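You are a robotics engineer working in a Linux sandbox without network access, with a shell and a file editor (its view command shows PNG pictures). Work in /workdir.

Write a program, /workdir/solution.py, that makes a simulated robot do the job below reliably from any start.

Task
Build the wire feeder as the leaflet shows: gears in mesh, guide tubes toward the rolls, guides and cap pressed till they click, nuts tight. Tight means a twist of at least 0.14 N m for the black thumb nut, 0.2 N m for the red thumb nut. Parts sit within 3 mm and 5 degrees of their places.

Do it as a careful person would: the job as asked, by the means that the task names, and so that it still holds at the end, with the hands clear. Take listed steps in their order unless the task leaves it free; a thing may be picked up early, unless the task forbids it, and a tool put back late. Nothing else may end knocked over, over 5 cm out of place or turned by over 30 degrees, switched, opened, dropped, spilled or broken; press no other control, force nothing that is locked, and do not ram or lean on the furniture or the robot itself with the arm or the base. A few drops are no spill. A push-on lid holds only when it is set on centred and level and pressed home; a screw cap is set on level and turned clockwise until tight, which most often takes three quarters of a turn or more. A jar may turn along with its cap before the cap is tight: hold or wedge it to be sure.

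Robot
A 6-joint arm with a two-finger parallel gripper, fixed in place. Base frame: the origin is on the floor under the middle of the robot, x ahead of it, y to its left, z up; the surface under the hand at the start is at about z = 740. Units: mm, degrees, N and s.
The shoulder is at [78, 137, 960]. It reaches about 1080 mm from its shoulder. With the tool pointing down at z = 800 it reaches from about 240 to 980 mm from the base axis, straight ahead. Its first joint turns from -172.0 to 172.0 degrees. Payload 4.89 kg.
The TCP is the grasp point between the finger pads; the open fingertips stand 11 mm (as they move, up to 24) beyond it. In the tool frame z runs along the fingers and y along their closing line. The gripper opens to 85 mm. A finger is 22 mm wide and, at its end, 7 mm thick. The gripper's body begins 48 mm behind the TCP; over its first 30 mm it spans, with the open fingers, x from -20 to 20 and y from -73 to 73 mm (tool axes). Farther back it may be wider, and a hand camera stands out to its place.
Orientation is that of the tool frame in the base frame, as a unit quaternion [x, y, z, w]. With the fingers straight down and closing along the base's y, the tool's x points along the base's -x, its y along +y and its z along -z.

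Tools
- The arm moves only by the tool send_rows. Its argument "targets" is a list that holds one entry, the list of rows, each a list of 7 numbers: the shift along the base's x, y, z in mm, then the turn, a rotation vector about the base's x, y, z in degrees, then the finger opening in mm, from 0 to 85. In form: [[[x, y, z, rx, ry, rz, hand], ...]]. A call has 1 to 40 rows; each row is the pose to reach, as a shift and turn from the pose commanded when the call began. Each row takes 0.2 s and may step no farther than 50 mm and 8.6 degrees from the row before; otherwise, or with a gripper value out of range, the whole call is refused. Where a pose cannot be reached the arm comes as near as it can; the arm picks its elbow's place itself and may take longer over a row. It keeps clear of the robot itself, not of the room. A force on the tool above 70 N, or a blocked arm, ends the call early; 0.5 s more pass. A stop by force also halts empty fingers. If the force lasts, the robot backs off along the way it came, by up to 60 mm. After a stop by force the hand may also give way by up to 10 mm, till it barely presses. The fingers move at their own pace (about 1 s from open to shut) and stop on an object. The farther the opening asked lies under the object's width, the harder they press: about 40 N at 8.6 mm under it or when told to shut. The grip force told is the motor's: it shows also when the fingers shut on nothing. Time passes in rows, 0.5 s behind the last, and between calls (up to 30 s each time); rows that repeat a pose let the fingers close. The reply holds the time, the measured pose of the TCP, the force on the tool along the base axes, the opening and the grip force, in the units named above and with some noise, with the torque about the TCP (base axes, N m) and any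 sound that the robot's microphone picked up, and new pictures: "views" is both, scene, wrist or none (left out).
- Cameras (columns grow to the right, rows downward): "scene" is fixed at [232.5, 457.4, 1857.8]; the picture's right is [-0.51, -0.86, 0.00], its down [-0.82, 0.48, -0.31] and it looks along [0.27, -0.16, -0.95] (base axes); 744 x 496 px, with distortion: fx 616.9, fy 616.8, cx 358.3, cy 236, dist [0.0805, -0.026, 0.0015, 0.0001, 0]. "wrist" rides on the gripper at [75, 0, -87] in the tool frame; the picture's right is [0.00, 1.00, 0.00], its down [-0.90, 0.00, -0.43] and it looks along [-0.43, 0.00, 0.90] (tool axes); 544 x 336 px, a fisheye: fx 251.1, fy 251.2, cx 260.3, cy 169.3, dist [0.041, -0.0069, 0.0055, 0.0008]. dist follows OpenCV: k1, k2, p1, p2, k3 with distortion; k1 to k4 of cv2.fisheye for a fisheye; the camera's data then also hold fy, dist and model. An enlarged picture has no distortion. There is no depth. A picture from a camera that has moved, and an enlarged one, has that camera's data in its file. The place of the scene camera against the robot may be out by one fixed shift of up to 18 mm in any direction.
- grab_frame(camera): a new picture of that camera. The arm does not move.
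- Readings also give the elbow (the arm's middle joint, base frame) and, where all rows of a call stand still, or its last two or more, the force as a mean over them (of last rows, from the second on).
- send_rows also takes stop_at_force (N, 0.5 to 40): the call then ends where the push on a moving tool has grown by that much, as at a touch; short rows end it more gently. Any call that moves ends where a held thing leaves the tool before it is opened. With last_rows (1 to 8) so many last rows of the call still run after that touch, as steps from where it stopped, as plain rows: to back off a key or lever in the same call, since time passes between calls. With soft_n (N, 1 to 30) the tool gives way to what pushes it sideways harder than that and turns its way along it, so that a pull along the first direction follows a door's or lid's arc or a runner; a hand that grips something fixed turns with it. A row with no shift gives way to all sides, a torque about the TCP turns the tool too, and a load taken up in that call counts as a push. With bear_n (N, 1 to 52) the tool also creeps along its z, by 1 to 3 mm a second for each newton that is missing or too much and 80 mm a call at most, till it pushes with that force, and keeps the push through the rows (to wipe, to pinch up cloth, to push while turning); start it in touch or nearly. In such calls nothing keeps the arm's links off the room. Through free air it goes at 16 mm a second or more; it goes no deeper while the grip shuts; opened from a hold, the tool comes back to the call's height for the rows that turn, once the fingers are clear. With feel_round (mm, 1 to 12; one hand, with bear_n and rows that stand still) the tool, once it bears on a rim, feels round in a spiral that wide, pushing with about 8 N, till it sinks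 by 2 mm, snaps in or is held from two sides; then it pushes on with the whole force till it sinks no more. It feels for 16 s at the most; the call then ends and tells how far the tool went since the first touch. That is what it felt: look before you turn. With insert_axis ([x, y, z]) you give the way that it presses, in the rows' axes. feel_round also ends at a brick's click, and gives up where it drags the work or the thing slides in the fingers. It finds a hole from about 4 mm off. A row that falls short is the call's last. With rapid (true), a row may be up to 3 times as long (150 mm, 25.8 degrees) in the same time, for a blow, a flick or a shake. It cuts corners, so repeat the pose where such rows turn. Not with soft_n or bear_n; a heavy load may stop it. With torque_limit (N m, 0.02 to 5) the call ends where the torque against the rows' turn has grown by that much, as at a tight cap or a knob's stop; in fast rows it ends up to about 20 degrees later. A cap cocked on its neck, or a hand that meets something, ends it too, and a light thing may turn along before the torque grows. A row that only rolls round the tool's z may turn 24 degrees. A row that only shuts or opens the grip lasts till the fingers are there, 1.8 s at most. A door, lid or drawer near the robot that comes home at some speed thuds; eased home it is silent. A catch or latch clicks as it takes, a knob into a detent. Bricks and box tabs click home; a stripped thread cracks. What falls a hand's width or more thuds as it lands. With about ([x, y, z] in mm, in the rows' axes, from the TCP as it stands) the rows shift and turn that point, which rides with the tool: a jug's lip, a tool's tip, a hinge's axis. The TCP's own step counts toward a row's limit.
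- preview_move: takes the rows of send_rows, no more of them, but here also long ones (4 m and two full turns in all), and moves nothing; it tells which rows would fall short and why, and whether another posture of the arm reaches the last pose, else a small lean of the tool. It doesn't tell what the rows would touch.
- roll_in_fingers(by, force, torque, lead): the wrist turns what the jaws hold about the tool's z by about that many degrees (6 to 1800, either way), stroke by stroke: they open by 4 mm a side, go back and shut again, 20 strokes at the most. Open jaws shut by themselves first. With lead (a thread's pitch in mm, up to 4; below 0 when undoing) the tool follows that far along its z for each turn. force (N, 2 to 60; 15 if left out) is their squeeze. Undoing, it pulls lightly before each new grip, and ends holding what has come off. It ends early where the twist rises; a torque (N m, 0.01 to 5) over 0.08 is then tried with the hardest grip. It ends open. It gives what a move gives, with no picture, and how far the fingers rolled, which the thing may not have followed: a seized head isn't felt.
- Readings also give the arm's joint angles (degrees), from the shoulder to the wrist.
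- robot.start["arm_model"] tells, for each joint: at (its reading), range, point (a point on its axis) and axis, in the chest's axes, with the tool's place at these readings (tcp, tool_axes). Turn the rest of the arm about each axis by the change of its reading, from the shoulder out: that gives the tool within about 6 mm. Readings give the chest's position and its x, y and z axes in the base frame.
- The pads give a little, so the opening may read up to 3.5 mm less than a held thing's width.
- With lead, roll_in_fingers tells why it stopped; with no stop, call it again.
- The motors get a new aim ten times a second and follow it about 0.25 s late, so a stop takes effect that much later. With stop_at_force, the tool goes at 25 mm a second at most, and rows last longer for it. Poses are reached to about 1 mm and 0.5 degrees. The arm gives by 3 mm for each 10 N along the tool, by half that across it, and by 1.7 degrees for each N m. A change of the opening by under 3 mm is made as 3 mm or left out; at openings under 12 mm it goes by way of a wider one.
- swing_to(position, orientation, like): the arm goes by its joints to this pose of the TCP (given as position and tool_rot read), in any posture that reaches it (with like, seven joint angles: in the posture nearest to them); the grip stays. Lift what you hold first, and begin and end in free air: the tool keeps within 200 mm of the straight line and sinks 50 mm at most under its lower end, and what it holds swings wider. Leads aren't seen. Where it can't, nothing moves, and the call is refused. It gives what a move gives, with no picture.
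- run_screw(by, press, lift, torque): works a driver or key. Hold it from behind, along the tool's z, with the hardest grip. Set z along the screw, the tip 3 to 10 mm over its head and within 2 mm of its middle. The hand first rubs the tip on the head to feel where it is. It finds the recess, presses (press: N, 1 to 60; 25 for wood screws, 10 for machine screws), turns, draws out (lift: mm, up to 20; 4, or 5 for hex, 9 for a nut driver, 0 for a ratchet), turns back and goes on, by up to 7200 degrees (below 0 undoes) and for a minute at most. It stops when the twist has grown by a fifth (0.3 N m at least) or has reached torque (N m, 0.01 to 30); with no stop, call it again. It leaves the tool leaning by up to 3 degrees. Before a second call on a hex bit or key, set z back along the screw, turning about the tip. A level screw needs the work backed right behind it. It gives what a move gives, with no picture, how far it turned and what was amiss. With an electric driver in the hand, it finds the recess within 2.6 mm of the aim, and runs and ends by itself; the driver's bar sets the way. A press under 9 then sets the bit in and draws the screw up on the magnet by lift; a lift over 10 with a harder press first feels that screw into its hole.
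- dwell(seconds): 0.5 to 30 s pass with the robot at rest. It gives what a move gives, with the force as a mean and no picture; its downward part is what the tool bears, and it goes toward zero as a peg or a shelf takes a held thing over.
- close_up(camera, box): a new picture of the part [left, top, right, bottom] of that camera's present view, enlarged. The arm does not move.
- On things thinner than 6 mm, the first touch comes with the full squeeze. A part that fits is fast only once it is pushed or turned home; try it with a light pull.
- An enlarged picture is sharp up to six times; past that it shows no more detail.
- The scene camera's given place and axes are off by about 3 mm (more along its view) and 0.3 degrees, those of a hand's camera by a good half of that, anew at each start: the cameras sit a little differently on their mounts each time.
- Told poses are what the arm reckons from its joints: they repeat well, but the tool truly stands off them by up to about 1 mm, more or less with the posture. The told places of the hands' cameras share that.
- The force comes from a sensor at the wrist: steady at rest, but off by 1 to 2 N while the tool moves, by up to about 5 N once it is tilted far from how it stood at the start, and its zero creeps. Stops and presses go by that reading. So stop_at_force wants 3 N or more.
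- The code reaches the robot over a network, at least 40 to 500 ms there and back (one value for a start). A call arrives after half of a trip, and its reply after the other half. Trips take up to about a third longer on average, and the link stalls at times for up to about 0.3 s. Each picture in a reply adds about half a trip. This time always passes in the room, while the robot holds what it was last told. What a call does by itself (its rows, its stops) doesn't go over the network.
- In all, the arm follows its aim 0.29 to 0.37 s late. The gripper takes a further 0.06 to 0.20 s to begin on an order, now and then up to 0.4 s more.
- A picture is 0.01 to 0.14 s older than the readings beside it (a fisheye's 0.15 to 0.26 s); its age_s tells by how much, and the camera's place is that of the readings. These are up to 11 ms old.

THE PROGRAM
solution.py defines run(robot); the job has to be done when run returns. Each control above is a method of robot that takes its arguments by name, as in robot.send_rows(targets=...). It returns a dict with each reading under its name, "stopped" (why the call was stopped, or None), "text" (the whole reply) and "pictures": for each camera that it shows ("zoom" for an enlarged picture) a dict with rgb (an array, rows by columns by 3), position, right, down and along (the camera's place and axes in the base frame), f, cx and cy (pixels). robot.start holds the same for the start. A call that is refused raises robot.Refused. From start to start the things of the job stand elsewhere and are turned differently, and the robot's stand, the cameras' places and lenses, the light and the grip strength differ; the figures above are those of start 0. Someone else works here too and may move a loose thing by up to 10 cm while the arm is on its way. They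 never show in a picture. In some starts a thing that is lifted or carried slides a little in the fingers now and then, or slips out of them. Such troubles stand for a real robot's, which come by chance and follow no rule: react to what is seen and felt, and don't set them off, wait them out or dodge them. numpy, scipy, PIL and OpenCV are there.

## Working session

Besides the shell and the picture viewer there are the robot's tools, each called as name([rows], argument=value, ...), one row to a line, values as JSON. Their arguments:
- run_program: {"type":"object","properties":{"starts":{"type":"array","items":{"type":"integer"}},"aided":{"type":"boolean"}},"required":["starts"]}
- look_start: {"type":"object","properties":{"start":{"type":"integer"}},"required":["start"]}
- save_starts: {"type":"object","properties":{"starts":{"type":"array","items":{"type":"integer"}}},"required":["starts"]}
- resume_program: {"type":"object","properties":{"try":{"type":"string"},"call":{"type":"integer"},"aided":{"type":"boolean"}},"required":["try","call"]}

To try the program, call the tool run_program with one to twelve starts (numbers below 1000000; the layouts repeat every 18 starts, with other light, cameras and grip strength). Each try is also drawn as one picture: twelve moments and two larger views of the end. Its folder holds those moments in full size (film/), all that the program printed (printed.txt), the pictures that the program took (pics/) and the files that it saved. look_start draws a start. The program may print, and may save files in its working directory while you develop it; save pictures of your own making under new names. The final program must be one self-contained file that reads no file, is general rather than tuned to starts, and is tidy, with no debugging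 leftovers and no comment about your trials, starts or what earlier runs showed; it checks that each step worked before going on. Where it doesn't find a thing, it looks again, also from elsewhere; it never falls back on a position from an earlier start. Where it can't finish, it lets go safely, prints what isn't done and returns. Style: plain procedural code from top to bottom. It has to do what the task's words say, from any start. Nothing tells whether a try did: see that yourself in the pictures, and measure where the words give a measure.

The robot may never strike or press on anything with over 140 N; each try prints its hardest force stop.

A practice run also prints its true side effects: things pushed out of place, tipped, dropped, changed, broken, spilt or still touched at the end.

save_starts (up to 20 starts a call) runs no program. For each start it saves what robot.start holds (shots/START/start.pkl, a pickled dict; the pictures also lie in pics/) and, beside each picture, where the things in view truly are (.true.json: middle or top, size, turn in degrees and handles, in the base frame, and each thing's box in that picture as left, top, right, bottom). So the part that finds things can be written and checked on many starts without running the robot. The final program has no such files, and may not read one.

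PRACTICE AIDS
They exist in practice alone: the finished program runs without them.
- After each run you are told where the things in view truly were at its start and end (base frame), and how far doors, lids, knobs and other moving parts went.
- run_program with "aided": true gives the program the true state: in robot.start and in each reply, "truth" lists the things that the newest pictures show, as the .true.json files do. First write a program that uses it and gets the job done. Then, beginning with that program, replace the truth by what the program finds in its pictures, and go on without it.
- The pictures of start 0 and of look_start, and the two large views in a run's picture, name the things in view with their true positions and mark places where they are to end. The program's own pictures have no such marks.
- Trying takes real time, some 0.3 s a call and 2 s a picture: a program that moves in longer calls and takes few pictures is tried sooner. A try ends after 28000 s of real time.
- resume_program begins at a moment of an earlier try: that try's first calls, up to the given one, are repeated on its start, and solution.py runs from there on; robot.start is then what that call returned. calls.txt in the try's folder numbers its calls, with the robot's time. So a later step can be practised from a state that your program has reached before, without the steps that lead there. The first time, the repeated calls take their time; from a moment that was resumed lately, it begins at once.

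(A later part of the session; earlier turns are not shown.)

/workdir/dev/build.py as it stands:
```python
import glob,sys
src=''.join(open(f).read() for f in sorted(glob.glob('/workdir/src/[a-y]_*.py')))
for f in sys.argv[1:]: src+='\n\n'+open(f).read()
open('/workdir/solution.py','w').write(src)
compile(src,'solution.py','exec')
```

run_program(starts=[165,166,167,168,169,170,171,172,173,174,175,176], aided=false)

```text
start 165: the program ran to its end; ended at 1245 s after 515 calls; force stops 0; side effects: none; picture: runs/057_start165/film.png
truly, at the start (base frame, mm): black pinion middle [917.0, 149.0, 750.0], turned 148.0 degrees; cream gear middle [768.0, 10.0, 750.0], turned 37.0 degrees; steel feed roll middle [802.0, -654.0, 746.0], turned 13.0 degrees; green pressure arm middle [738.0, -399.0, 753.0], turned 31.0 degrees; cream gear middle [800.0, 130.0, 750.0], turned -81.0 degrees; steel feed roll middle [887.0, -383.0, 746.0], turned -10.0 degrees; green pressure arm middle [527.0, -315.0, 753.0], turned -173.0 degrees; black thumb nut middle [602.0, -326.0, 748.0], turned -24.0 degrees; red thumb nut middle [685.0, -512.0, 748.0], turned -69.0 degrees; black thumb nut middle [557.0, -610.0, 748.0], turned -23.0 degrees; red thumb nut middle [627.0, -428.0, 748.0], turned 157.0 degrees; white inlet guide middle [803.0, 212.0, 749.0], turned -173.0 degrees; blue centre guide middle [620.0, 224.0, 749.0], turned 171.0 degrees; brass outlet guide middle [691.0, 133.0, 749.0], turned 164.0 degrees; yellow shaft cap middle [778.0, 341.0, 747.0], turned -8.0 degrees; wire feeder body middle [725.0, -208.0, 783.0], turned -90.0 degrees
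truly, at the end (base frame, mm): black pinion middle [680.0, -185.0, 810.0], turned 90.0 degrees; cream gear middle [693.0, -155.0, 810.0], turned -10.0 degrees; steel feed roll middle [693.0, -215.0, 814.0], turned 46.0 degrees; green pressure arm middle [750.0, -155.0, 811.0], turned -89.0 degrees; cream gear middle [693.0, -215.0, 810.0], turned -134.0 degrees; steel feed roll middle [693.0, -155.0, 814.0], turned -10.0 degrees; green pressure arm middle [750.0, -215.0, 811.0], turned -90.0 degrees; black thumb nut middle [693.0, -155.0, 829.0], turned 40.0 degrees; red thumb nut middle [758.0, -215.0, 828.0], turned 158.0 degrees; black thumb nut middle [693.0, -215.0, 829.0], turned 68.0 degrees; red thumb nut middle [758.0, -155.0, 828.0], turned 26.0 degrees; white inlet guide middle [712.0, -118.0, 812.0], turned -91.0 degrees; blue centre guide middle [712.0, -185.0, 812.0], turned 90.0 degrees; brass outlet guide middle [712.0, -252.0, 812.0], turned -90.0 degrees; yellow shaft cap middle [680.0, -185.0, 827.0], turned -51.0 degrees; wire feeder body middle [724.0, -208.0, 783.0], turned -90.0 degrees
The outlet guide slipped out of the fingers.
The wire feeder is built.

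start 166: the program ran to its end; ended at 1336 s after 468 calls; force stops 0; side effects: none; picture: runs/057_start166/film.png
truly, at the start (base frame, mm): black pinion middle [857.0, 245.0, 750.0], turned 176.0 degrees; cream gear middle [571.0, -84.0, 750.0], turned -52.0 degrees; steel feed roll middle [672.0, -393.0, 746.0], turned -56.0 degrees; green pressure arm middle [684.0, -496.0, 753.0], turned -140.0 degrees; cream gear middle [613.0, 340.0, 750.0], turned 33.0 degrees; steel feed roll middle [783.0, -302.0, 746.0], turned -149.0 degrees; green pressure arm middle [505.0, -186.0, 753.0], turned 169.0 degrees; black thumb nut middle [697.0, -313.0, 748.0], turned 71.0 degrees; red thumb nut middle [899.0, -288.0, 748.0], turned 143.0 degrees; black thumb nut middle [836.0, -364.0, 748.0], turned -131.0 degrees; red thumb nut middle [768.0, -464.0, 748.0], turned 178.0 degrees; white inlet guide middle [789.0, 130.0, 749.0], turned 165.0 degrees; blue centre guide middle [542.0, 103.0, 749.0], turned 101.0 degrees; brass outlet guide middle [738.0, 194.0, 749.0], turned 87.0 degrees; yellow shaft cap middle [577.0, -10.0, 747.0], turned 6.0 degrees
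truly, at the end (base frame, mm): black pinion middle [680.0, -85.0, 810.0], turned 90.0 degrees; cream gear middle [693.0, -115.0, 810.0], turned -44.0 degrees; steel feed roll middle [693.0, -115.0, 814.0], turned -44.0 degrees; green pressure arm middle [750.0, -116.0, 811.0], turned -89.0 degrees; cream gear middle [693.0, -55.0, 810.0], turned 44.0 degrees; steel feed roll middle [693.0, -54.0, 814.0], turned -136.0 degrees; green pressure arm middle [750.0, -55.0, 811.0], turned -90.0 degrees; black thumb nut middle [693.0, -55.0, 829.0], turned 46.0 degrees; red thumb nut middle [758.0, -55.0, 828.0], turned 6.0 degrees; black thumb nut middle [693.0, -115.0, 829.0], turned 161.0 degrees; red thumb nut middle [758.0, -115.0, 828.0], turned 50.0 degrees; white inlet guide middle [712.0, -18.0, 812.0], turned -91.0 degrees; blue centre guide middle [712.0, -85.0, 812.0], turned -89.0 degrees; brass outlet guide middle [712.0, -152.0, 812.0], turned -90.0 degrees; yellow shaft cap middle [680.0, -85.0, 827.0], turned -9.0 degrees; wire feeder body middle [724.0, -108.0, 783.0], turned -90.0 degrees
The wire feeder is built.

start 167: the program ran to its end; ended at 1335 s after 518 calls; force stops 0; side effects: none; picture: runs/057_start167/film.png
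truly, at the start (base frame, mm): black pinion middle [827.0, 533.0, 750.0], turned -84.0 degrees; cream gear middle [582.0, 492.0, 750.0], turned 156.0 degrees; steel feed roll middle [635.0, -101.0, 746.0], turned -110.0 degrees; green pressure arm middle [600.0, -277.0, 753.0], turned -97.0 degrees; cream gear middle [745.0, 385.0, 750.0], turned 19.0 degrees; steel feed roll middle [408.0, -149.0, 746.0], turned 180.0 degrees; green pressure arm middle [543.0, -166.0, 753.0], turned 90.0 degrees; black thumb nut middle [794.0, -104.0, 748.0], turned 141.0 degrees; red thumb nut middle [464.0, 214.0, 748.0], turned -180.0 degrees; black thumb nut middle [419.0, 0.0, 748.0], turned 3.0 degrees; red thumb nut middle [369.0, -36.0, 748.0], turned 87.0 degrees; white inlet guide middle [532.0, 652.0, 749.0], turned -116.0 degrees; blue centre guide middle [657.0, 540.0, 749.0], turned 116.0 degrees; brass outlet guide middle [710.0, 618.0, 749.0], turned 10.0 degrees; yellow shaft cap middle [686.0, 384.0, 747.0], turned -32.0 degrees; wire feeder body middle [625.0, 192.0, 783.0], turned -90.0 degrees
truly, at the end (base frame, mm): black pinion middle [581.0, 215.0, 810.0], turned -90.0 degrees; cream gear middle [593.0, 185.0, 810.0], turned 118.0 degrees; steel feed roll middle [593.0, 245.0, 814.0], turned -46.0 degrees; green pressure arm middle [651.0, 186.0, 811.0], turned -91.0 degrees; cream gear middle [593.0, 245.0, 810.0], turned 44.0 degrees; steel feed roll middle [593.0, 185.0, 814.0], turned -152.0 degrees; green pressure arm middle [651.0, 244.0, 811.0], turned -90.0 degrees; black thumb nut middle [593.0, 185.0, 829.0], turned 119.0 degrees; red thumb nut middle [658.0, 185.0, 828.0], turned 18.0 degrees; black thumb nut middle [594.0, 245.0, 829.0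], turned -64.0 degrees; red thumb nut middle [658.0, 245.0, 828.0], turned -27.0 degrees; white inlet guide middle [612.0, 282.0, 812.0], turned -92.0 degrees; blue centre guide middle [612.0, 215.0, 812.0], turned 90.0 degrees; brass outlet guide middle [612.0, 148.0, 812.0], turned -90.0 degrees; yellow shaft cap middle [581.0, 215.0, 827.0], turned -47.0 degrees; wire feeder body middle [625.0, 192.0, 783.0], turned -90.0 degrees
The wire feeder is built.

start 168: the program ran to its end; ended at 1336 s after 470 calls; force stops 0; side effects: none; picture: runs/057_start168/film.png
truly, at the start (base frame, mm): black pinion middle [776.0, 529.0, 750.0], turned -48.0 degrees; cream gear middle [749.0, 605.0, 750.0], turned -28.0 degrees; steel feed roll middle [907.0, 213.0, 746.0], turned 41.0 degrees; green pressure arm middle [513.0, 220.0, 753.0], turned 93.0 degrees; cream gear middle [563.0, 487.0, 750.0], turned 79.0 degrees; steel feed roll middle [830.0, 126.0, 746.0], turned 155.0 degrees; green pressure arm middle [723.0, 81.0, 753.0], turned 150.0 degrees; black thumb nut middle [658.0, 140.0, 748.0], turned 7.0 degrees; red thumb nut middle [667.0, -119.0, 748.0], turned -75.0 degrees; black thumb nut middle [954.0, -31.0, 748.0], turned -130.0 degrees; red thumb nut middle [708.0, -39.0, 748.0], turned -37.0 degrees; white inlet guide middle [648.0, 313.0, 749.0], turned -107.0 degrees; blue centre guide middle [692.0, 473.0, 749.0], turned -158.0 degrees; brass outlet guide middle [689.0, 708.0, 749.0], turned 117.0 degrees; yellow shaft cap middle [583.0, 381.0, 747.0], turned 48.0 degrees
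truly, at the end (base frame, mm): black pinion middle [731.0, 315.0, 810.0], turned -89.0 degrees; cream gear middle [743.0, 345.0, 810.0], turned -48.0 degrees; steel feed roll middle [744.0, 345.0, 814.0], turned 132.0 degrees; green pressure arm middle [800.0, 345.0, 811.0], turned -89.0 degrees; cream gear middle [743.0, 285.0, 810.0], turned 45.0 degrees; steel feed roll middle [743.0, 285.0, 814.0], turned 135.0 degrees; green pressure arm middle [800.0, 284.0, 811.0], turned -89.0 degrees; black thumb nut middle [743.0, 345.0, 829.0], turned -80.0 degrees; red thumb nut middle [808.0, 285.0, 828.0], turned 155.0 degrees; black thumb nut middle [743.0, 285.0, 829.0], turned -153.0 degrees; red thumb nut middle [808.0, 345.0, 828.0], turned -161.0 degrees; white inlet guide middle [762.0, 382.0, 812.0], turned -91.0 degrees; blue centre guide middle [762.0, 315.0, 812.0], turned 90.0 degrees; brass outlet guide middle [762.0, 248.0, 812.0], turned -90.0 degrees; yellow shaft cap middle [731.0, 315.0, 827.0], turned 48.0 degrees; wire feeder body middle [775.0, 292.0, 783.0], turned -90.0 degrees
The wire feeder is built.

start 169: the program ran to its end; ended at 1132 s after 491 calls; force stops 0; side effects: none; picture: runs/057_start169/film.png
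truly, at the start (base frame, mm): black pinion middle [506.0, 486.0, 750.0], turned -139.0 degrees; cream gear middle [702.0, 767.0, 750.0], turned 27.0 degrees; steel feed roll middle [593.0, -35.0, 746.0], turned -29.0 degrees; green pressure arm middle [705.0, -44.0, 753.0], turned 15.0 degrees; cream gear middle [814.0, 533.0, 750.0], turned -115.0 degrees; steel feed roll middle [802.0, -76.0, 746.0], turned -81.0 degrees; green pressure arm middle [734.0, 53.0, 753.0], turned 164.0 degrees; black thumb nut middle [904.0, -16.0, 748.0], turned 111.0 degrees; red thumb nut middle [803.0, 33.0, 748.0], turned -6.0 degrees; black thumb nut middle [534.0, 231.0, 748.0], turned -161.0 degrees; red thumb nut middle [935.0, 50.0, 748.0], turned -15.0 degrees; white inlet guide middle [606.0, 402.0, 749.0], turned -97.0 degrees; blue centre guide middle [559.0, 304.0, 749.0], turned -57.0 degrees; brass outlet guide middle [737.0, 510.0, 749.0], turned -122.0 degrees; yellow shaft cap middle [646.0, 559.0, 747.0], turned 137.0 degrees; wire feeder body middle [725.0, 242.0, 783.0], turned -90.0 degrees
truly, at the end (base frame, mm): black pinion middle [680.0, 265.0, 810.0], turned -180.0 degrees; cream gear middle [693.0, 235.0, 810.0], turned -44.0 degrees; steel feed roll middle [693.0, 294.0, 814.0], turned 44.0 degrees; green pressure arm middle [749.0, 235.0, 811.0], turned -90.0 degrees; cream gear middle [693.0, 295.0, 810.0], turned -136.0 degrees; steel feed roll middle [693.0, 235.0, 814.0], turned -44.0 degrees; green pressure arm middle [749.0, 295.0, 811.0], turned -90.0 degrees; black thumb nut middle [693.0, 235.0, 829.0], turned -6.0 degrees; red thumb nut middle [758.0, 295.0, 828.0], turned -144.0 degrees; black thumb nut middle [693.0, 295.0, 829.0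], turned 97.0 degrees; red thumb nut middle [758.0, 235.0, 828.0], turned -159.0 degrees; white inlet guide middle [711.0, 332.0, 812.0], turned -91.0 degrees; blue centre guide middle [712.0, 265.0, 812.0], turned 90.0 degrees; brass outlet guide middle [712.0, 198.0, 812.0], turned -90.0 degrees; yellow shaft cap middle [680.0, 265.0, 827.0], turned 122.0 degrees; wire feeder body middle [724.0, 242.0, 783.0], turned -90.0 degrees
The wire feeder is built.

start 170: the program ran to its end; ended at 1142 s after 473 calls; force stops 0; side effects: none; picture: runs/057_start170/film.png
truly, at the start (base frame, mm): black pinion middle [462.0, 291.0, 750.0], turned -43.0 degrees; cream gear middle [719.0, 631.0, 750.0], turned 40.0 degrees; steel feed roll middle [755.0, 225.0, 746.0], turned 175.0 degrees; green pressure arm middle [436.0, 181.0, 753.0], turned 53.0 degrees; cream gear middle [549.0, 438.0, 750.0], turned -85.0 degrees; steel feed roll middle [439.0, -142.0, 746.0], turned 119.0 degrees; green pressure arm middle [744.0, 98.0, 753.0], turned 166.0 degrees; black thumb nut middle [628.0, -259.0, 748.0], turned 145.0 degrees; red thumb nut middle [529.0, -218.0, 748.0], turned -70.0 degrees; black thumb nut middle [812.0, -72.0, 748.0], turned 134.0 degrees; red thumb nut middle [573.0, -47.0, 748.0], turned 28.0 degrees; white inlet guide middle [684.0, 450.0, 749.0], turned 147.0 degrees; blue centre guide middle [623.0, 418.0, 749.0], turned 180.0 degrees; brass outlet guide middle [430.0, 638.0, 749.0], turned 176.0 degrees; yellow shaft cap middle [416.0, 430.0, 747.0], turned -96.0 degrees; wire feeder body middle [625.0, 242.0, 783.0], turned -90.0 degrees
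truly, at the end (base frame, mm): black pinion middle [580.0, 265.0, 810.0], turned 0.0 degrees; cream gear middle [593.0, 235.0, 810.0], turned 27.0 degrees; steel feed roll middle [593.0, 294.0, 814.0], turned -118.0 degrees; green pressure arm middle [650.0, 294.0, 811.0], turned -90.0 degrees; cream gear middle [593.0, 295.0, 810.0], turned -117.0 degrees; steel feed roll middle [593.0, 235.0, 814.0], turned -153.0 degrees; green pressure arm middle [650.0, 234.0, 811.0], turned -89.0 degrees; black thumb nut middle [593.0, 235.0, 829.0], turned 134.0 degrees; red thumb nut middle [658.0, 235.0, 828.0], turned 175.0 degrees; black thumb nut middle [593.0, 295.0, 829.0], turned 61.0 degrees; red thumb nut middle [658.0, 295.0, 828.0], turned -93.0 degrees; white inlet guide middle [612.0, 332.0, 812.0], turned -91.0 degrees; blue centre guide middle [612.0, 265.0, 812.0], turned 90.0 degrees; brass outlet guide middle [612.0, 198.0, 812.0], turned -90.0 degrees; yellow shaft cap middle [580.0, 265.0, 827.0], turned -111.0 degrees; wire feeder body middle [624.0, 242.0, 783.0], turned -90.0 degrees
The wire feeder is built.

start 171: the program ran to its end; ended at 1121 s after 468 calls; force stops 0; side effects: none; picture: runs/057_start171/film.png
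truly, at the start (base frame, mm): black pinion middle [853.0, 343.0, 750.0], turned 143.0 degrees; cream gear middle [643.0, 509.0, 750.0], turned -6.0 degrees; steel feed roll middle [507.0, 152.0, 746.0], turned -118.0 degrees; green pressure arm middle [864.0, -138.0, 753.0], turned -85.0 degrees; cream gear middle [577.0, 416.0, 750.0], turned 168.0 degrees; steel feed roll middle [853.0, 199.0, 746.0], turned -110.0 degrees; green pressure arm middle [913.0, 73.0, 753.0], turned -11.0 degrees; black thumb nut middle [639.0, -6.0, 748.0], turned 149.0 degrees; red thumb nut middle [636.0, 127.0, 748.0], turned -57.0 degrees; black thumb nut middle [689.0, -67.0, 748.0], turned 81.0 degrees; red thumb nut middle [733.0, -150.0, 748.0], turned 151.0 degrees; white inlet guide middle [675.0, 579.0, 749.0], turned -133.0 degrees; blue centre guide middle [771.0, 746.0, 749.0], turned -78.0 degrees; brass outlet guide middle [754.0, 638.0, 749.0], turned -138.0 degrees; yellow shaft cap middle [861.0, 575.0, 747.0], turned -137.0 degrees
truly, at the end (base frame, mm): black pinion middle [680.0, 315.0, 810.0], turned 180.0 degrees; cream gear middle [693.0, 285.0, 810.0], turned -45.0 degrees; steel feed roll middle [693.0, 285.0, 814.0], turned -45.0 degrees; green pressure arm middle [750.0, 345.0, 811.0], turned -89.0 degrees; cream gear middle [693.0, 345.0, 810.0], turned 152.0 degrees; steel feed roll middle [693.0, 345.0, 814.0], turned -117.0 degrees; green pressure arm middle [750.0, 285.0, 811.0], turned -90.0 degrees; black thumb nut middle [693.0, 345.0, 829.0], turned 78.0 degrees; red thumb nut middle [758.0, 345.0, 828.0], turned 168.0 degrees; black thumb nut middle [693.0, 285.0, 829.0], turned 21.0 degrees; red thumb nut middle [758.0, 285.0, 828.0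], turned 28.0 degrees; white inlet guide middle [712.0, 382.0, 812.0], turned -91.0 degrees; blue centre guide middle [712.0, 315.0, 812.0], turned 92.0 degrees; brass outlet guide middle [712.0, 248.0, 812.0], turned -90.0 degrees; yellow shaft cap middle [680.0, 315.0, 827.0], turned -152.0 degrees; wire feeder body middle [724.0, 292.0, 783.0], turned -90.0 degrees
The wire feeder is built.

start 172: the program ran to its end; ended at 1138 s after 484 calls; force stops 0; side effects: none; picture: runs/057_start172/film.png
truly, at the start (base frame, mm): black pinion middle [835.0, 133.0, 750.0], turned -65.0 degrees; cream gear middle [722.0, 496.0, 750.0], turned 139.0 degrees; steel feed roll middle [544.0, -165.0, 746.0], turned -167.0 degrees; green pressure arm middle [723.0, -105.0, 753.0], turned -76.0 degrees; cream gear middle [608.0, 569.0, 750.0], turned 144.0 degrees; steel feed roll middle [617.0, -83.0, 746.0], turned 116.0 degrees; green pressure arm middle [630.0, -260.0, 753.0], turned -66.0 degrees; black thumb nut middle [666.0, -18.0, 748.0], turned -74.0 degrees; red thumb nut middle [809.0, -313.0, 748.0], turned 99.0 degrees; black thumb nut middle [560.0, -2.0, 748.0], turned -120.0 degrees; red thumb nut middle [917.0, -54.0, 748.0], turned -102.0 degrees; white inlet guide middle [853.0, 603.0, 749.0], turned -29.0 degrees; blue centre guide middle [584.0, 415.0, 749.0], turned 158.0 degrees; brass outlet guide middle [685.0, 348.0, 749.0], turned -48.0 degrees; yellow shaft cap middle [756.0, 372.0, 747.0], turned 39.0 degrees
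truly, at the end (base frame, mm): black pinion middle [680.0, 165.0, 810.0], turned 1.0 degrees; cream gear middle [693.0, 195.0, 810.0], turned 134.0 degrees; steel feed roll middle [693.0, 135.0, 814.0], turned -151.0 degrees; green pressure arm middle [750.0, 194.0, 811.0], turned -89.0 degrees; cream gear middle [693.0, 135.0, 810.0], turned 119.0 degrees; steel feed roll middle [693.0, 195.0, 814.0], turned 134.0 degrees; green pressure arm middle [750.0, 134.0, 811.0], turned -88.0 degrees; black thumb nut middle [693.0, 195.0, 829.0], turned -144.0 degrees; red thumb nut middle [758.0, 135.0, 828.0], turned -22.0 degrees; black thumb nut middle [693.0, 135.0, 829.0], turned 172.0 degrees; red thumb nut middle [758.0, 195.0, 828.0], turned 127.0 degrees; white inlet guide middle [712.0, 232.0, 812.0], turned -91.0 degrees; blue centre guide middle [712.0, 165.0, 812.0], turned 90.0 degrees; brass outlet guide middle [712.0, 98.0, 812.0], turned -90.0 degrees; yellow shaft cap middle [680.0, 165.0, 827.0], turned 24.0 degrees; wire feeder body middle [724.0, 142.0, 783.0], turned -90.0 degrees
The wire feeder is built.

start 173: the program ran to its end; ended at 1324 s after 497 calls; force stops 0; side effects: none; picture: runs/057_start173/film.png
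truly, at the start (base frame, mm): black pinion middle [497.0, 139.0, 750.0], turned 148.0 degrees; cream gear middle [508.0, 550.0, 750.0], turned 9.0 degrees; steel feed roll middle [557.0, -77.0, 746.0], turned 48.0 degrees; green pressure arm middle [726.0, 34.0, 753.0], turned 7.0 degrees; cream gear middle [448.0, 227.0, 750.0], turned -108.0 degrees; steel feed roll middle [632.0, -275.0, 746.0], turned 90.0 degrees; green pressure arm middle [668.0, -137.0, 753.0], turned -13.0 degrees; black thumb nut middle [649.0, 89.0, 748.0], turned -3.0 degrees; red thumb nut middle [488.0, -136.0, 748.0], turned -81.0 degrees; black thumb nut middle [842.0, 64.0, 748.0], turned -91.0 degrees; red thumb nut middle [476.0, -79.0, 748.0], turned -108.0 degrees; white inlet guide middle [698.0, 616.0, 749.0], turned 45.0 degrees; blue centre guide middle [643.0, 440.0, 749.0], turned 161.0 degrees; brass outlet guide middle [532.0, 757.0, 749.0], turned -21.0 degrees; yellow shaft cap middle [672.0, 678.0, 747.0], turned -111.0 degrees; wire feeder body middle [625.0, 242.0, 783.0], turned -90.0 degrees
truly, at the end (base frame, mm): black pinion middle [581.0, 265.0, 810.0], turned -179.0 degrees; cream gear middle [593.0, 235.0, 810.0], turned -44.0 degrees; steel feed roll middle [593.0, 295.0, 814.0], turned 152.0 degrees; green pressure arm middle [651.0, 295.0, 811.0], turned -90.0 degrees; cream gear middle [593.0, 295.0, 810.0], turned -119.0 degrees; steel feed roll middle [593.0, 235.0, 814.0], turned 136.0 degrees; green pressure arm middle [651.0, 235.0, 811.0], turned -89.0 degrees; black thumb nut middle [593.0, 295.0, 829.0], turned 164.0 degrees; red thumb nut middle [658.0, 235.0, 828.0], turned 163.0 degrees; black thumb nut middle [594.0, 235.0, 829.0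], turned 170.0 degrees; red thumb nut middle [658.0, 295.0, 828.0], turned 147.0 degrees; white inlet guide middle [612.0, 332.0, 812.0], turned -90.0 degrees; blue centre guide middle [612.0, 265.0, 812.0], turned 90.0 degrees; brass outlet guide middle [612.0, 198.0, 812.0], turned -90.0 degrees; yellow shaft cap middle [581.0, 265.0, 827.0], turned -126.0 degrees; wire feeder body middle [625.0, 242.0, 783.0], turned -90.0 degrees
The outlet guide slipped out of the fingers.
The outlet guide slipped out of the fingers.
The wire feeder is built.

start 174: the program ran to its end; ended at 1377 s after 514 calls; force stops 0; side effects: none; picture: runs/057_start174/film.png
truly, at the start (base frame, mm): black pinion middle [874.0, 524.0, 750.0], turned 161.0 degrees; cream gear middle [519.0, 171.0, 750.0], turned -44.0 degrees; steel feed roll middle [607.0, -144.0, 746.0], turned 41.0 degrees; green pressure arm middle [738.0, -69.0, 753.0], turned 72.0 degrees; cream gear middle [744.0, 347.0, 750.0], turned 131.0 degrees; steel feed roll middle [828.0, -49.0, 746.0], turned -113.0 degrees; green pressure arm middle [724.0, -158.0, 753.0], turned 61.0 degrees; black thumb nut middle [832.0, -181.0, 748.0], turned 138.0 degrees; red thumb nut middle [705.0, -228.0, 748.0], turned 122.0 degrees; black thumb nut middle [852.0, 71.0, 748.0], turned 57.0 degrees; red thumb nut middle [620.0, -228.0, 748.0], turned 1.0 degrees; white inlet guide middle [669.0, 354.0, 749.0], turned 145.0 degrees; blue centre guide middle [694.0, 479.0, 749.0], turned -143.0 degrees; brass outlet guide middle [839.0, 349.0, 749.0], turned -151.0 degrees; yellow shaft cap middle [750.0, 603.0, 747.0], turned -133.0 degrees; wire feeder body middle [725.0, 142.0, 783.0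], turned -90.0 degrees
truly, at the end (base frame, mm): black pinion middle [680.0, 165.0, 810.0], turned 180.0 degrees; cream gear middle [693.0, 135.0, 810.0], turned -63.0 degrees; steel feed roll middle [693.0, 135.0, 814.0], turned 117.0 degrees; green pressure arm middle [750.0, 135.0, 811.0], turned -89.0 degrees; cream gear middle [693.0, 195.0, 810.0], turned 153.0 degrees; steel feed roll middle [693.0, 195.0, 814.0], turned -117.0 degrees; green pressure arm middle [750.0, 195.0, 811.0], turned -90.0 degrees; black thumb nut middle [693.0, 135.0, 829.0], turned 69.0 degrees; red thumb nut middle [758.0, 195.0, 828.0], turned 4.0 degrees; black thumb nut middle [693.0, 195.0, 829.0], turned 1.0 degrees; red thumb nut middle [758.0, 135.0, 828.0], turned -119.0 degrees; white inlet guide middle [712.0, 232.0, 812.0], turned -91.0 degrees; blue centre guide middle [712.0, 165.0, 812.0], turned 90.0 degrees; brass outlet guide middle [712.0, 98.0, 812.0], turned -89.0 degrees; yellow shaft cap middle [680.0, 165.0, 827.0], turned -163.0 degrees; wire feeder body middle [724.0, 142.0, 783.0], turned -90.0 degrees
The wire feeder is built.

start 175: the program ran to its end; ended at 1293 s after 501 calls; force stops 0; side effects: none; picture: runs/057_start175/film.png
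truly, at the start (base frame, mm): black pinion middle [801.0, 217.0, 750.0], turned -119.0 degrees; cream gear middle [585.0, 648.0, 750.0], turned -147.0 degrees; steel feed roll middle [863.0, -105.0, 746.0], turned 131.0 degrees; green pressure arm middle [659.0, 39.0, 753.0], turned -113.0 degrees; cream gear middle [667.0, 656.0, 750.0], turned -90.0 degrees; steel feed roll middle [546.0, -47.0, 746.0], turned 132.0 degrees; green pressure arm middle [567.0, -139.0, 753.0], turned -117.0 degrees; black thumb nut middle [615.0, -233.0, 748.0], turned 124.0 degrees; red thumb nut middle [532.0, 14.0, 748.0], turned -159.0 degrees; black thumb nut middle [863.0, 34.0, 748.0], turned -5.0 degrees; red thumb nut middle [564.0, 70.0, 748.0], turned -77.0 degrees; white inlet guide middle [721.0, 478.0, 749.0], turned 58.0 degrees; blue centre guide middle [632.0, 526.0, 749.0], turned 49.0 degrees; brass outlet guide middle [512.0, 458.0, 749.0], turned 89.0 degrees; yellow shaft cap middle [785.0, 646.0, 747.0], turned 77.0 degrees
truly, at the end (base frame, mm): black pinion middle [630.0, 265.0, 810.0], turned -87.0 degrees; cream gear middle [643.0, 235.0, 810.0], turned 136.0 degrees; steel feed roll middle [643.0, 234.0, 814.0], turned 136.0 degrees; green pressure arm middle [700.0, 295.0, 811.0], turned -90.0 degrees; cream gear middle [643.0, 295.0, 810.0], turned -118.0 degrees; steel feed roll middle [643.0, 295.0, 814.0], turned 154.0 degrees; green pressure arm middle [700.0, 235.0, 811.0], turned -90.0 degrees; black thumb nut middle [643.0, 295.0, 829.0], turned 84.0 degrees; red thumb nut middle [708.0, 235.0, 828.0], turned 73.0 degrees; black thumb nut middle [643.0, 235.0, 829.0], turned -42.0 degrees; red thumb nut middle [708.0, 295.0, 828.0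], turned 144.0 degrees; white inlet guide middle [662.0, 332.0, 812.0], turned -91.0 degrees; blue centre guide middle [662.0, 265.0, 812.0], turned 90.0 degrees; brass outlet guide middle [662.0, 198.0, 812.0], turned -90.0 degrees; yellow shaft cap middle [630.0, 265.0, 827.0], turned 46.0 degrees; wire feeder body middle [674.0, 242.0, 783.0], turned -90.0 degrees
The pinion slipped out of the fingers.
The wire feeder is built.

start 176: the program ran to its end; ended at 1190 s after 500 calls; force stops 0; side effects: none; picture: runs/057_start176/film.png
truly, at the start (base frame, mm): black pinion middle [516.0, 570.0, 750.0], turned 160.0 degrees; cream gear middle [361.0, 432.0, 750.0], turned -31.0 degrees; steel feed roll middle [395.0, 46.0, 746.0], turned 5.0 degrees; green pressure arm middle [560.0, -70.0, 753.0], turned 170.0 degrees; cream gear middle [769.0, 623.0, 750.0], turned 89.0 degrees; steel feed roll middle [483.0, 214.0, 746.0], turned 157.0 degrees; green pressure arm middle [829.0, -45.0, 753.0], turned 75.0 degrees; black thumb nut middle [539.0, 73.0, 748.0], turned -65.0 degrees; red thumb nut middle [591.0, 40.0, 748.0], turned -127.0 degrees; black thumb nut middle [547.0, -233.0, 748.0], turned -93.0 degrees; red thumb nut middle [503.0, -159.0, 748.0], turned 44.0 degrees; white inlet guide middle [606.0, 453.0, 749.0], turned 32.0 degrees; blue centre guide middle [746.0, 355.0, 749.0], turned -177.0 degrees; brass outlet guide middle [658.0, 524.0, 749.0], turned 78.0 degrees; yellow shaft cap middle [455.0, 606.0, 747.0], turned -32.0 degrees; wire feeder body middle [625.0, 242.0, 783.0], turned -90.0 degrees
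truly, at the end (base frame, mm): black pinion middle [580.0, 264.0, 810.0], turned -180.0 degrees; cream gear middle [593.0, 294.0, 810.0], turned -46.0 degrees; steel feed roll middle [593.0, 234.0, 814.0], turned 46.0 degrees; green pressure arm middle [650.0, 294.0, 811.0], turned -90.0 degrees; cream gear middle [593.0, 234.0, 810.0], turned 46.0 degrees; steel feed roll middle [593.0, 294.0, 814.0], turned -136.0 degrees; green pressure arm middle [650.0, 235.0, 811.0], turned -89.0 degrees; black thumb nut middle [593.0, 295.0, 829.0], turned -137.0 degrees; red thumb nut middle [658.0, 295.0, 828.0], turned 108.0 degrees; black thumb nut middle [593.0, 235.0, 829.0], turned -86.0 degrees; red thumb nut middle [658.0, 235.0, 828.0], turned -69.0 degrees; white inlet guide middle [612.0, 332.0, 812.0], turned -91.0 degrees; blue centre guide middle [612.0, 265.0, 812.0], turned -90.0 degrees; brass outlet guide middle [612.0, 198.0, 812.0], turned -90.0 degrees; yellow shaft cap middle [580.0, 265.0, 827.0], turned -63.0 degrees; wire feeder body middle [624.0, 242.0, 783.0], turned -90.0 degrees
The wire feeder is built.
```

```bash
cd /workdir && ls runs/057_start175 && head -c 1500 runs/057_start175/calls.txt && echo ... && grep -n -i "torque_limit\|twist\|snap\|click\|crack\|thud" runs/057_start175/calls.txt | head -40 | cut -c1-260; cat dev/odd.sh
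```

```text
calls.txt
film
film.png
pics
printed.txt
solution.py
1 2.7 s send_rows
2 2.8 s close_up
3 4.9 s send_rows
4 5.1 s close_up
5 10.7 s send_rows
6 12.2 s send_rows
7 12.3 s close_up
8 15.3 s send_rows
9 15.5 s close_up
10 18.4 s send_rows
11 18.7 s close_up
12 21.6 s send_rows
13 21.8 s close_up
14 24.8 s send_rows
15 25.0 s close_up
16 28.0 s send_rows
17 28.1 s close_up
18 31.1 s send_rows
19 31.3 s close_up
20 34.1 s send_rows
21 34.3 s close_up
22 41.8 s send_rows
23 42.0 s close_up
24 53.7 s send_rows
25 53.9 s close_up
26 62.4 s send_rows
27 62.6 s close_up
28 76.0 s send_rows
29 76.2 s close_up
30 95.4 s send_rows
31 95.5 s close_up
32 107.3 s send_rows
33 107.6 s close_up
34 110.4 s send_rows
35 110.6 s close_up
36 116.2 s send_rows
37 116.3 s close_up
38 121.0 s send_rows
39 121.2 s close_up
40 125.0 s send_rows
41 125.2 s close_up
42 130.2 s send_rows
43 130.3 s close_up
44 133.9 s send_rows
45 134.0 s close_up
46 137.1 s send_rows
47 138.7 s send_rows
48 141.1 s send_rows
49 143.8 s send_rows
50 146.9 s send_rows
51 148.6 s send_rows
52 148.8 s close_up
53 158.3 s send_rows
54 158.4 s close_up
55 166.2 s send_rows
56 166.3 s close_up
57 168.5 s send_rows
58 168.6 s close_up
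59 173.6 s send_rows
60 176.1 s send_rows
61 176.2 s close_up
62 180.2 s send_rows
63 180.4 s close_up
64 212.8 s send_rows
65 214.5 s send_rows
66 214.6 s close_up
67 217.4 s send_rows
68 219.1 s send_rows
69 221.4 s send_rows
70 224.6 s send_rows
71 224.7 s close_up
72 226.8 s send_rows
73 228.9 s send_rows
74 230.4 s send_rows
75 232.0 s send_rows...
for d in "$@"; do echo "== $d"; grep -E "leant|TRAVEL FAILED|BAD|slipped|-> False|press_from|feel_round|heard: (pop|crack|thud)|blocked|Not fitted|refused" $d/trace.txt | cut -c1-${W:-150}; done
```

View /workdir/runs/057_start175/film.png

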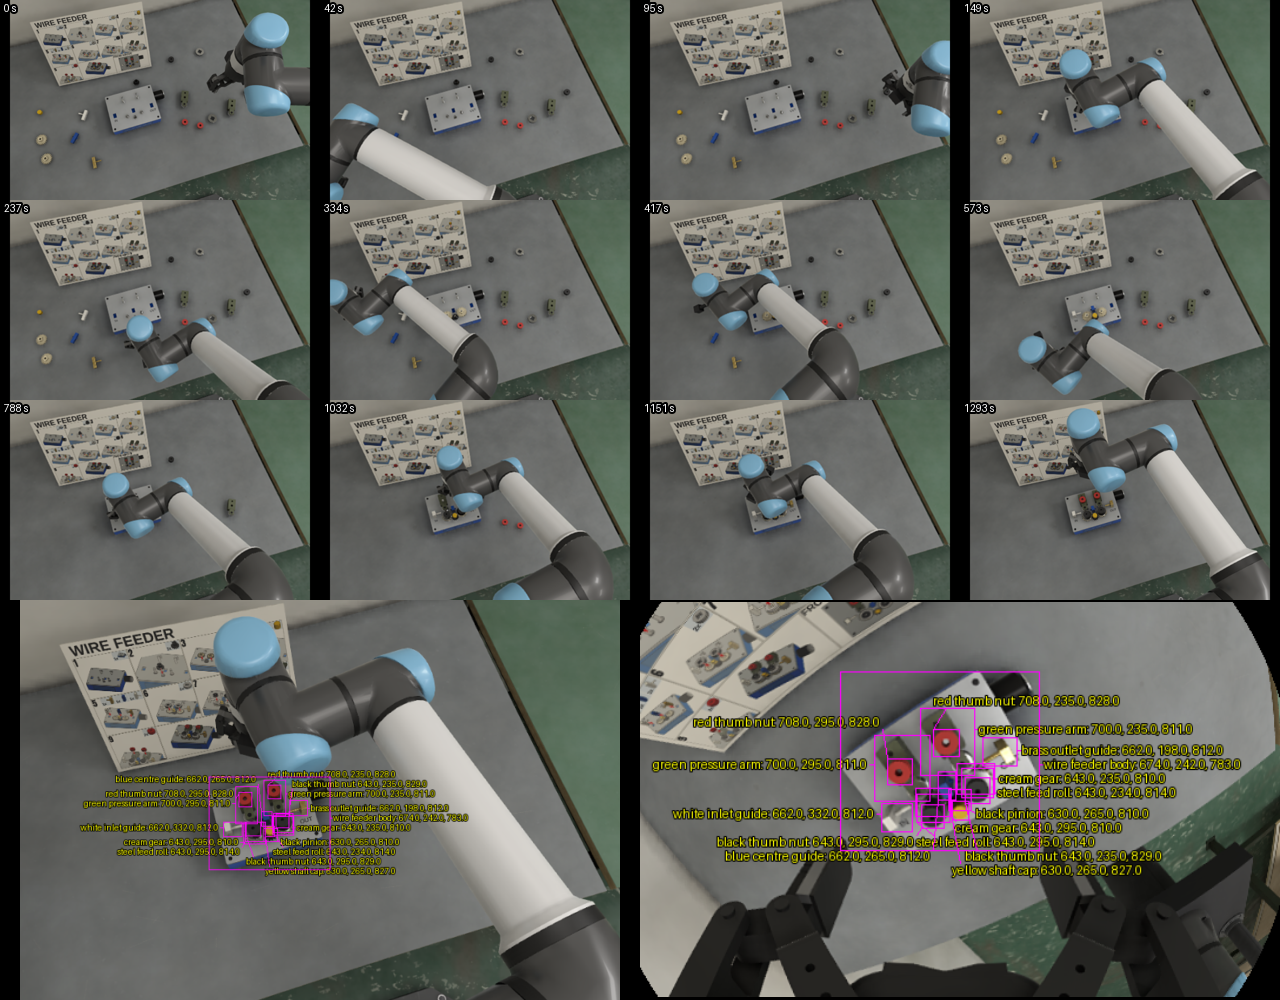

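```bash
cd /workdir && ls -lt dev | head -50; cat dev/resume.py; echo ------; cat dev/x_r1.py; echo ------; grep -l "torque_limit" dev/*.py; for r in runs/057_*; do tail -1 $r/calls.txt; cmp $r/solution.py solution.py; done
```

```text
total 408
-rw-r--r-- 1 agent agent 84573 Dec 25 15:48 final_candidate_1.py
-rw-r--r-- 1 agent agent   881 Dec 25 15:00 x_drop3.py
-rw-r--r-- 1 agent agent  9742 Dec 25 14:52 x_state.py
-rw-r--r-- 1 agent agent   262 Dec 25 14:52 x_r7.py
-rw-r--r-- 1 agent agent   478 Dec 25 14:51 t46.py
-rw-r--r-- 1 agent agent   800 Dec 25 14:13 x_r6.py
-rw-r--r-- 1 agent agent   670 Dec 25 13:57 x_r5.py
-rw-r--r-- 1 agent agent   517 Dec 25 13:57 t45.py
-rw-r--r-- 1 agent agent   895 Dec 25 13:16 t44.py
-rw-r--r-- 1 agent agent  1950 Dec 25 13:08 t26.py
-rw-r--r-- 1 agent agent  1449 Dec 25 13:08 t39.py
-rw-r--r-- 1 agent agent   823 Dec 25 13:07 t43.py
-rw-r--r-- 1 agent agent   657 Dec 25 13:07 t42.py
-rw-r--r-- 1 agent agent   428 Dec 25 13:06 t41.py
-rw-r--r-- 1 agent agent   701 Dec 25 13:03 t40.py
-rw-r--r-- 1 agent agent   553 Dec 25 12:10 x_drop2.py
-rw-r--r-- 1 agent agent  1391 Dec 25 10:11 x_t.py
-rw-r--r-- 1 agent agent   478 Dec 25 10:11 resume_end.py
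-rw-r--r-- 1 agent agent   337 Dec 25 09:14 sub.py
-rw-r--r-- 1 agent agent   419 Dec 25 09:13 t38.py
-rw-r--r-- 1 agent agent   371 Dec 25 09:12 t37.py
-rw-r--r-- 1 agent agent  1978 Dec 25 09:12 t36.py
-rw-r--r-- 1 agent agent   654 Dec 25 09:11 t35.py
-rw-r--r-- 1 agent agent   195 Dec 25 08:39 odd.sh
-rw-r--r-- 1 agent agent   954 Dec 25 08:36 t34.py
-rw-r--r-- 1 agent agent  5366 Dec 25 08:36 x_trace.py
-rw-r--r-- 1 agent agent   549 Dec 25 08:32 x_e3.py
-rw-r--r-- 1 agent agent   605 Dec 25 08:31 t33.py
-rw-r--r-- 1 agent agent   858 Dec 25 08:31 t32.py
-rw-r--r-- 1 agent agent   600 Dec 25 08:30 t31.py
-rw-r--r-- 1 agent agent  1997 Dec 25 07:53 t30.py
-rw-r--r-- 1 agent agent   750 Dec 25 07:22 t29.py
-rw-r--r-- 1 agent agent    62 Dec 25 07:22 x_e2.py
-rw-r--r-- 1 agent agent   495 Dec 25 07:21 t28.py
-rw-r--r-- 1 agent agent    42 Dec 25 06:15 x_opt.py
-rw-r--r-- 1 agent agent   950 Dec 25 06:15 x_drop.py
-rw-r--r-- 1 agent agent   186 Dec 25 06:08 x_e1.py
-rw-r--r-- 1 agent agent   527 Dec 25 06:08 t27.py
-rw-r--r-- 1 agent agent  2873 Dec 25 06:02 lib.py
-rw-r--r-- 1 agent agent   244 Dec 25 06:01 t25.py
-rw-r--r-- 1 agent agent  1585 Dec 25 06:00 t24.py
-rw-r--r-- 1 agent agent   330 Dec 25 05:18 t11.py
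-rw-r--r-- 1 agent agent   882 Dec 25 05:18 t23.py
-rw-r--r-- 1 agent agent  1134 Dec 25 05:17 t22.py
-rw-r--r-- 1 agent agent   829 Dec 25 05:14 t14.py
-rw-r--r-- 1 agent agent   312 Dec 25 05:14 x_r1.py
-rw-r--r-- 1 agent agent  1585 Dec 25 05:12 t21.py
-rw-r--r-- 1 agent agent   736 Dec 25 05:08 t20.py
-rw-r--r-- 1 agent agent  1564 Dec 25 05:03 t19.py
import sys,pickle,base64,subprocess
run,call,body=sys.argv[1],int(sys.argv[2]),sys.argv[3]
S=pickle.load(open('runs/%s/log.pkl'%run,'rb'))['states']
open('dev/x_state.py','w').write('BLOB=%r\nCALL=%d\nCOUNT=%d\n'%(base64.b64encode(S[call]),call,int(sys.argv[4]) if len(sys.argv)>4 else 99))
subprocess.run(['python3','dev/build.py','dev/x_trace.py','dev/x_state.py',body])
------
def run(robot):
    restore(robot,BLOB,CALL)
    try:
        rig.steps=leaflet_steps()[len(rig.fitted):]
        for _ in range(COUNT):
            if not (rig.steps and assemble(rig.steps[0])): break
            rig.steps.pop(0)
        keep()
    finally: dump(); builtins.print(len(rig.fitted),list(STATES))
------
dev/final_candidate_1.py
dev/x_r3.py
dev/x_r4.py
dev/x_trace.py
515 1244.9 s send_rows
468 1335.5 s send_rows
518 1334.5 s send_rows
470 1336.2 s send_rows
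491 1131.8 s send_rows
473 1141.5 s send_rows
468 1121.4 s send_rows
484 1137.5 s send_rows
497 1323.8 s send_rows
514 1376.6 s send_rows
501 1292.6 s send_rows
500 1190.4 s send_rows
```

```bash
cd /workdir && cat dev/x_t.py; echo -----; cat dev/resume_end.py; echo -----; cat dev/x_trace.py; echo ----; cat dev/build.py; ls runs/057_start173/pics | tail -4; ls runs/057_start173/pics | head -4
```

```text
def run(robot):
    restore(robot,min(BLOBS,key=lambda b:abs(b[0]-robot.start['t']))[1],0)
    def yaw(at,name):
        r=robot.grab_frame(camera='wrist'); T=r['truth']; T=T['things'] if isinstance(T,dict) else T
        T=[t for t in T if t['name'].startswith(name) and 'nut' in t['name']]
        t=min(T,key=lambda t:apart(np.array(t['centre']),at)); return t['yaw']
    for seat in leaflet_steps()[9:]:
        if seat.kind not in THREADS: continue
        axis=rig.plate@shift(*seat.pose[:2,3])
        def tool_at(y): return axis@shift(z=seat.pose[2,3]+11.5)@turn(z=y)@DOWN@shift(0,0,-fingertip(26))
        mine=min([p for p in rig.fitted if p.kind==seat.kind],key=lambda p:apart(p.pose[:3,3],axis[:3,3])); rig.fitted.remove(mine)
        begin,end=stroke_range(tool_at)
        mid=(begin+end)/2-20
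        rig.opening=32.0
        travel(shift(z=35)@tool_at(mid)); glide(tool_at(mid),step=5)
        bias=send([rig.aim]*5)['moment'][2]
        out=[(0,0,yaw(axis[:3,3],seat.kind[:3]))]
        set_opening(0)
        for a in (-5,-15,-28,-20,-16,-13,-10,-8,-6,-4,-2,0,2,4,6,8):
            r=send([tool_at(mid-a)]*2)
            out.append((a,r['moment'][2]-bias,yaw(axis[:3,3],seat.kind[:3])))
        builtins.print(seat.kind,r['grip_force'],'bias',bias,' '.join('%.2f/%g'%o[1:] for o in out))
        set_opening(32); glide(shift(z=40)@rig.aim,step=10); rig.fitted.append(mine)
-----
import sys,pickle,base64,subprocess
body=sys.argv[1]; B=[]
for run in sys.argv[2:]:
    S=pickle.load(open('runs/%s/log.pkl'%run,'rb'))
    st=S['rig']; st['lens']=pickle.loads(list(S['states'].values())[-1])['lens']
    t=float(open('runs/%s/calls.txt'%run).read().split('\n')[-2].split()[1])
    B.append((t,base64.b64encode(pickle.dumps(st))))
open('dev/x_state.py','w').write('BLOBS=%r\n'%B)
subprocess.run(['python3','dev/build.py','dev/x_trace.py','dev/x_state.py',body])
-----
import pickle,time,functools
LOG=[]; DEPTH=[0]
import builtins
_F=[]
def print(*a,**k):
    if not _F: _F.append(open('trace.txt','w'))
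    builtins.print(*a,file=_F[0],flush=True,**k)
def _r(v):
    if isinstance(v,np.ndarray):
        if v.shape==(4,4): return 'P(%s|%s)'%(' '.join('%.1f'%a for a in v[:3,3]),' '.join('%.1f'%a for a in rotvec(v)))
        return '['+' '.join('%.1f'%a for a in v.ravel()[:6])+']'
    if isinstance(v,SimpleNamespace): return '<'+' '.join('%s=%s'%(k,_r(a)) for k,a in vars(v).items() if k not in('tool','period','entry','hold'))+'>'
    if isinstance(v,(float,np.floating)): return '%.2f'%v
    if isinstance(v,dict): return 'dict'
    if isinstance(v,(list,tuple)): return '('+','.join(_r(a) for a in v[:3])+')'
    return str(v)
def _trace(name,args=True):
    f=globals()[name]
    def g(*a,**k):
        DEPTH[0]+=1; t=time.process_time()
        try: r=f(*a,**k)
        finally: DEPTH[0]-=1
        dt=time.process_time()-t
        print('#%d t%.0f'%(CALLS[0],rig.reply['t'])+' '*DEPTH[0],name,_r(a) if args else '','->',_r(r),'cpu%.0f'%dt if dt>3 else '')
        return r
    globals()[name]=g
CALLS=[0]
class _Robot:
    def __init__(s,robot): s.r=robot; s.start=robot.start; s.Refused=robot.Refused
    def __getattr__(s,n):
        f=getattr(s.r,n)
        def g(**k):
            CALLS[0]+=1; r=f(**k)
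            o={a:b for a,b in k.items() if a not in('targets',)}
            if n!='close_up' and ((o and list(o)!=['stop_at_force'] and o!={'torque_limit':0.08}) or r.get('stopped') or 'heard' in r['text'] or 'sound' in r['text'].lower() or 'short' in r['text']):
                extra=[l for l in r['text'].split('\n') if l.split(':')[0] not in('t','position','tool_rot','contact_force','moment','finger_gap','grip_force','joint angles','elbow','chest position','chest axes') and not l.startswith('joints allow')]
                extra=[l.split(';')[0].replace('the force on the tool changed by as much as was asked','force') for l in extra]
                loc=apply(inverse(rig.plate),r['position']) if rig.plate is not None else np.array(r['position'])
                print('   #%d'%CALLS[0],n,o,_r(loc),'F',r['contact_force'],'M',r['moment'],'gap',r['finger_gap'],'|',' / '.join(extra)[:400])
            return r
        return g
_snap=snapshot
def snapshot(target,radius):
    s=_snap(target,radius); d={k:v for k,v in s.items() if k not in('tones','rgb')}
    d.update(jpg=cv2.imencode('.png',s['rgb'])[1],call=CALLS[0],fits=[],gap=rig.gap); LOG.append(d); s['log']=d
    return s
_fit=fit
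def fit(shots,shape,pose,*a,**k):
    r=_fit(shots,shape,pose,*a,**k)
    for shot in shots:
      if 'log' in shot: shot['log']['fits'].append(([n for n,v in SHAPES.items() if v is shape]+['other'],pose,r[0],r[1]))
    return r
_mg=measure_grip
def measure_grip():
    g=rig.held.grip.copy(); r=_mg(); m=MIDDLES[rig.held.kind]
    print('    grip change',_r(apply(rig.held.grip,m)-apply(g,m)),_r(rotvec(rig.held.grip@inverse(g))),'shares',' '.join('%.2f'%f[3] for f in LOG[-1]['fits']),'gap',rig.gap,'N',rig.reply['grip_force'],'' if r else 'BAD'); return r
_cs=check_seat
def check_seat(shot,kind,goal):
    r=_cs(shot,kind,goal); print('    seat',kind,_r(inverse(rig.plate@goal)@r.pose),'share %.2f'%r.share); return r
for n in 'find_feeder find_leaflet calibrate survey inspect search_feeder any_pose look_round locate plan_moving pick set_down put_aside look_for_dropped ease_in press_from_above tighten install assemble'.split(): _trace(n,n in('locate','inspect'))
def dump(**k):
    st={a:b for a,b in vars(rig).items() if a not in('robot','reply','far_shots','lens','watched')}
    pickle.dump(dict(log=LOG,rig=st,states=STATES,studies=STUDIES,**k),open('log.pkl','wb'))

STATES={}
def keep():
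    st={a:b for a,b in vars(rig).items() if a not in('robot','reply','far_shots','lens','watched')}
    st['lens']={a:b for a,b in rig.lens.items() if a!='rgb'}
    STATES[CALLS[0]]=pickle.dumps(st)
def restore(robot,blob,call):
    import base64
    rig.dropped=set(); rig.misses=[]; rig.camera_offset=np.zeros(3); vars(rig).update(pickle.loads(base64.b64decode(blob))); rig.lens['rgb']=np.zeros((336,544,3),np.uint8)
    rig.robot=_Robot(robot); CALLS[0]=call; note(robot.start); print('resume offset',_r(inverse(rig.aim)@rig.tool)); rig.aim=rig.tool.copy()
_tr=travel
def travel(goal):
    a=rig.aim.copy(); c=CALLS[0]; r=_tr(goal)
    if not r: print('    TRAVEL FAILED',CALLS[0]-c,'calls; from',_r(a),'to',_r(goal),'at',_r(rig.tool),'reach %.0f roll %.0f'%posture(goal)[:2], rig.reply['text'].split('\n')[-1][:150])
    return r

_fp=follow_plate
def follow_plate(shot):
    p=rig.plate.copy(); r=_fp(shot); print('    plate',_r(inverse(p)@rig.plate),'share %.2f'%LOG[-1]['fits'][-1][3]); return r

_lo=locate
def locate(kind):
    keep(); return _lo(kind)
_ap=any_pose
def any_pose(shots,kind,point):
    r=_ap(shots,kind,point); STUDIES.append((kind,point,[s['log']['call'] for s in shots],r,list(rig.fitted),list(rig.loose),rig.plate)); return r
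STUDIES=[]

_lg=let_go
def let_go(*a):
    e=inverse(rig.plate)@rig.tool@rig.held.grip
    if abs(e[0,3])<100 and abs(e[1,3])<78: print('    at let-go',rig.held.kind,_r(e),'F',rig.reply['contact_force'])
    return _lg(*a)
_ca=calibrate
def calibrate():
    r=_ca(); print('calib',_r(rig.plate),_r(rig.mount_error),_r(rig.camera_offset),_r(rig.mount)); return r
----
import glob,sys
src=''.join(open(f).read() for f in sorted(glob.glob('/workdir/src/[a-y]_*.py')))
for f in sys.argv[1:]: src+='\n\n'+open(f).read()
open('/workdir/solution.py','w').write(src)
compile(src,'solution.py','exec')
527_zoom.json
527_zoom.png
550_zoom.json
550_zoom.png
000_scene.json
000_scene.png
000_wrist.json
000_wrist.png
```

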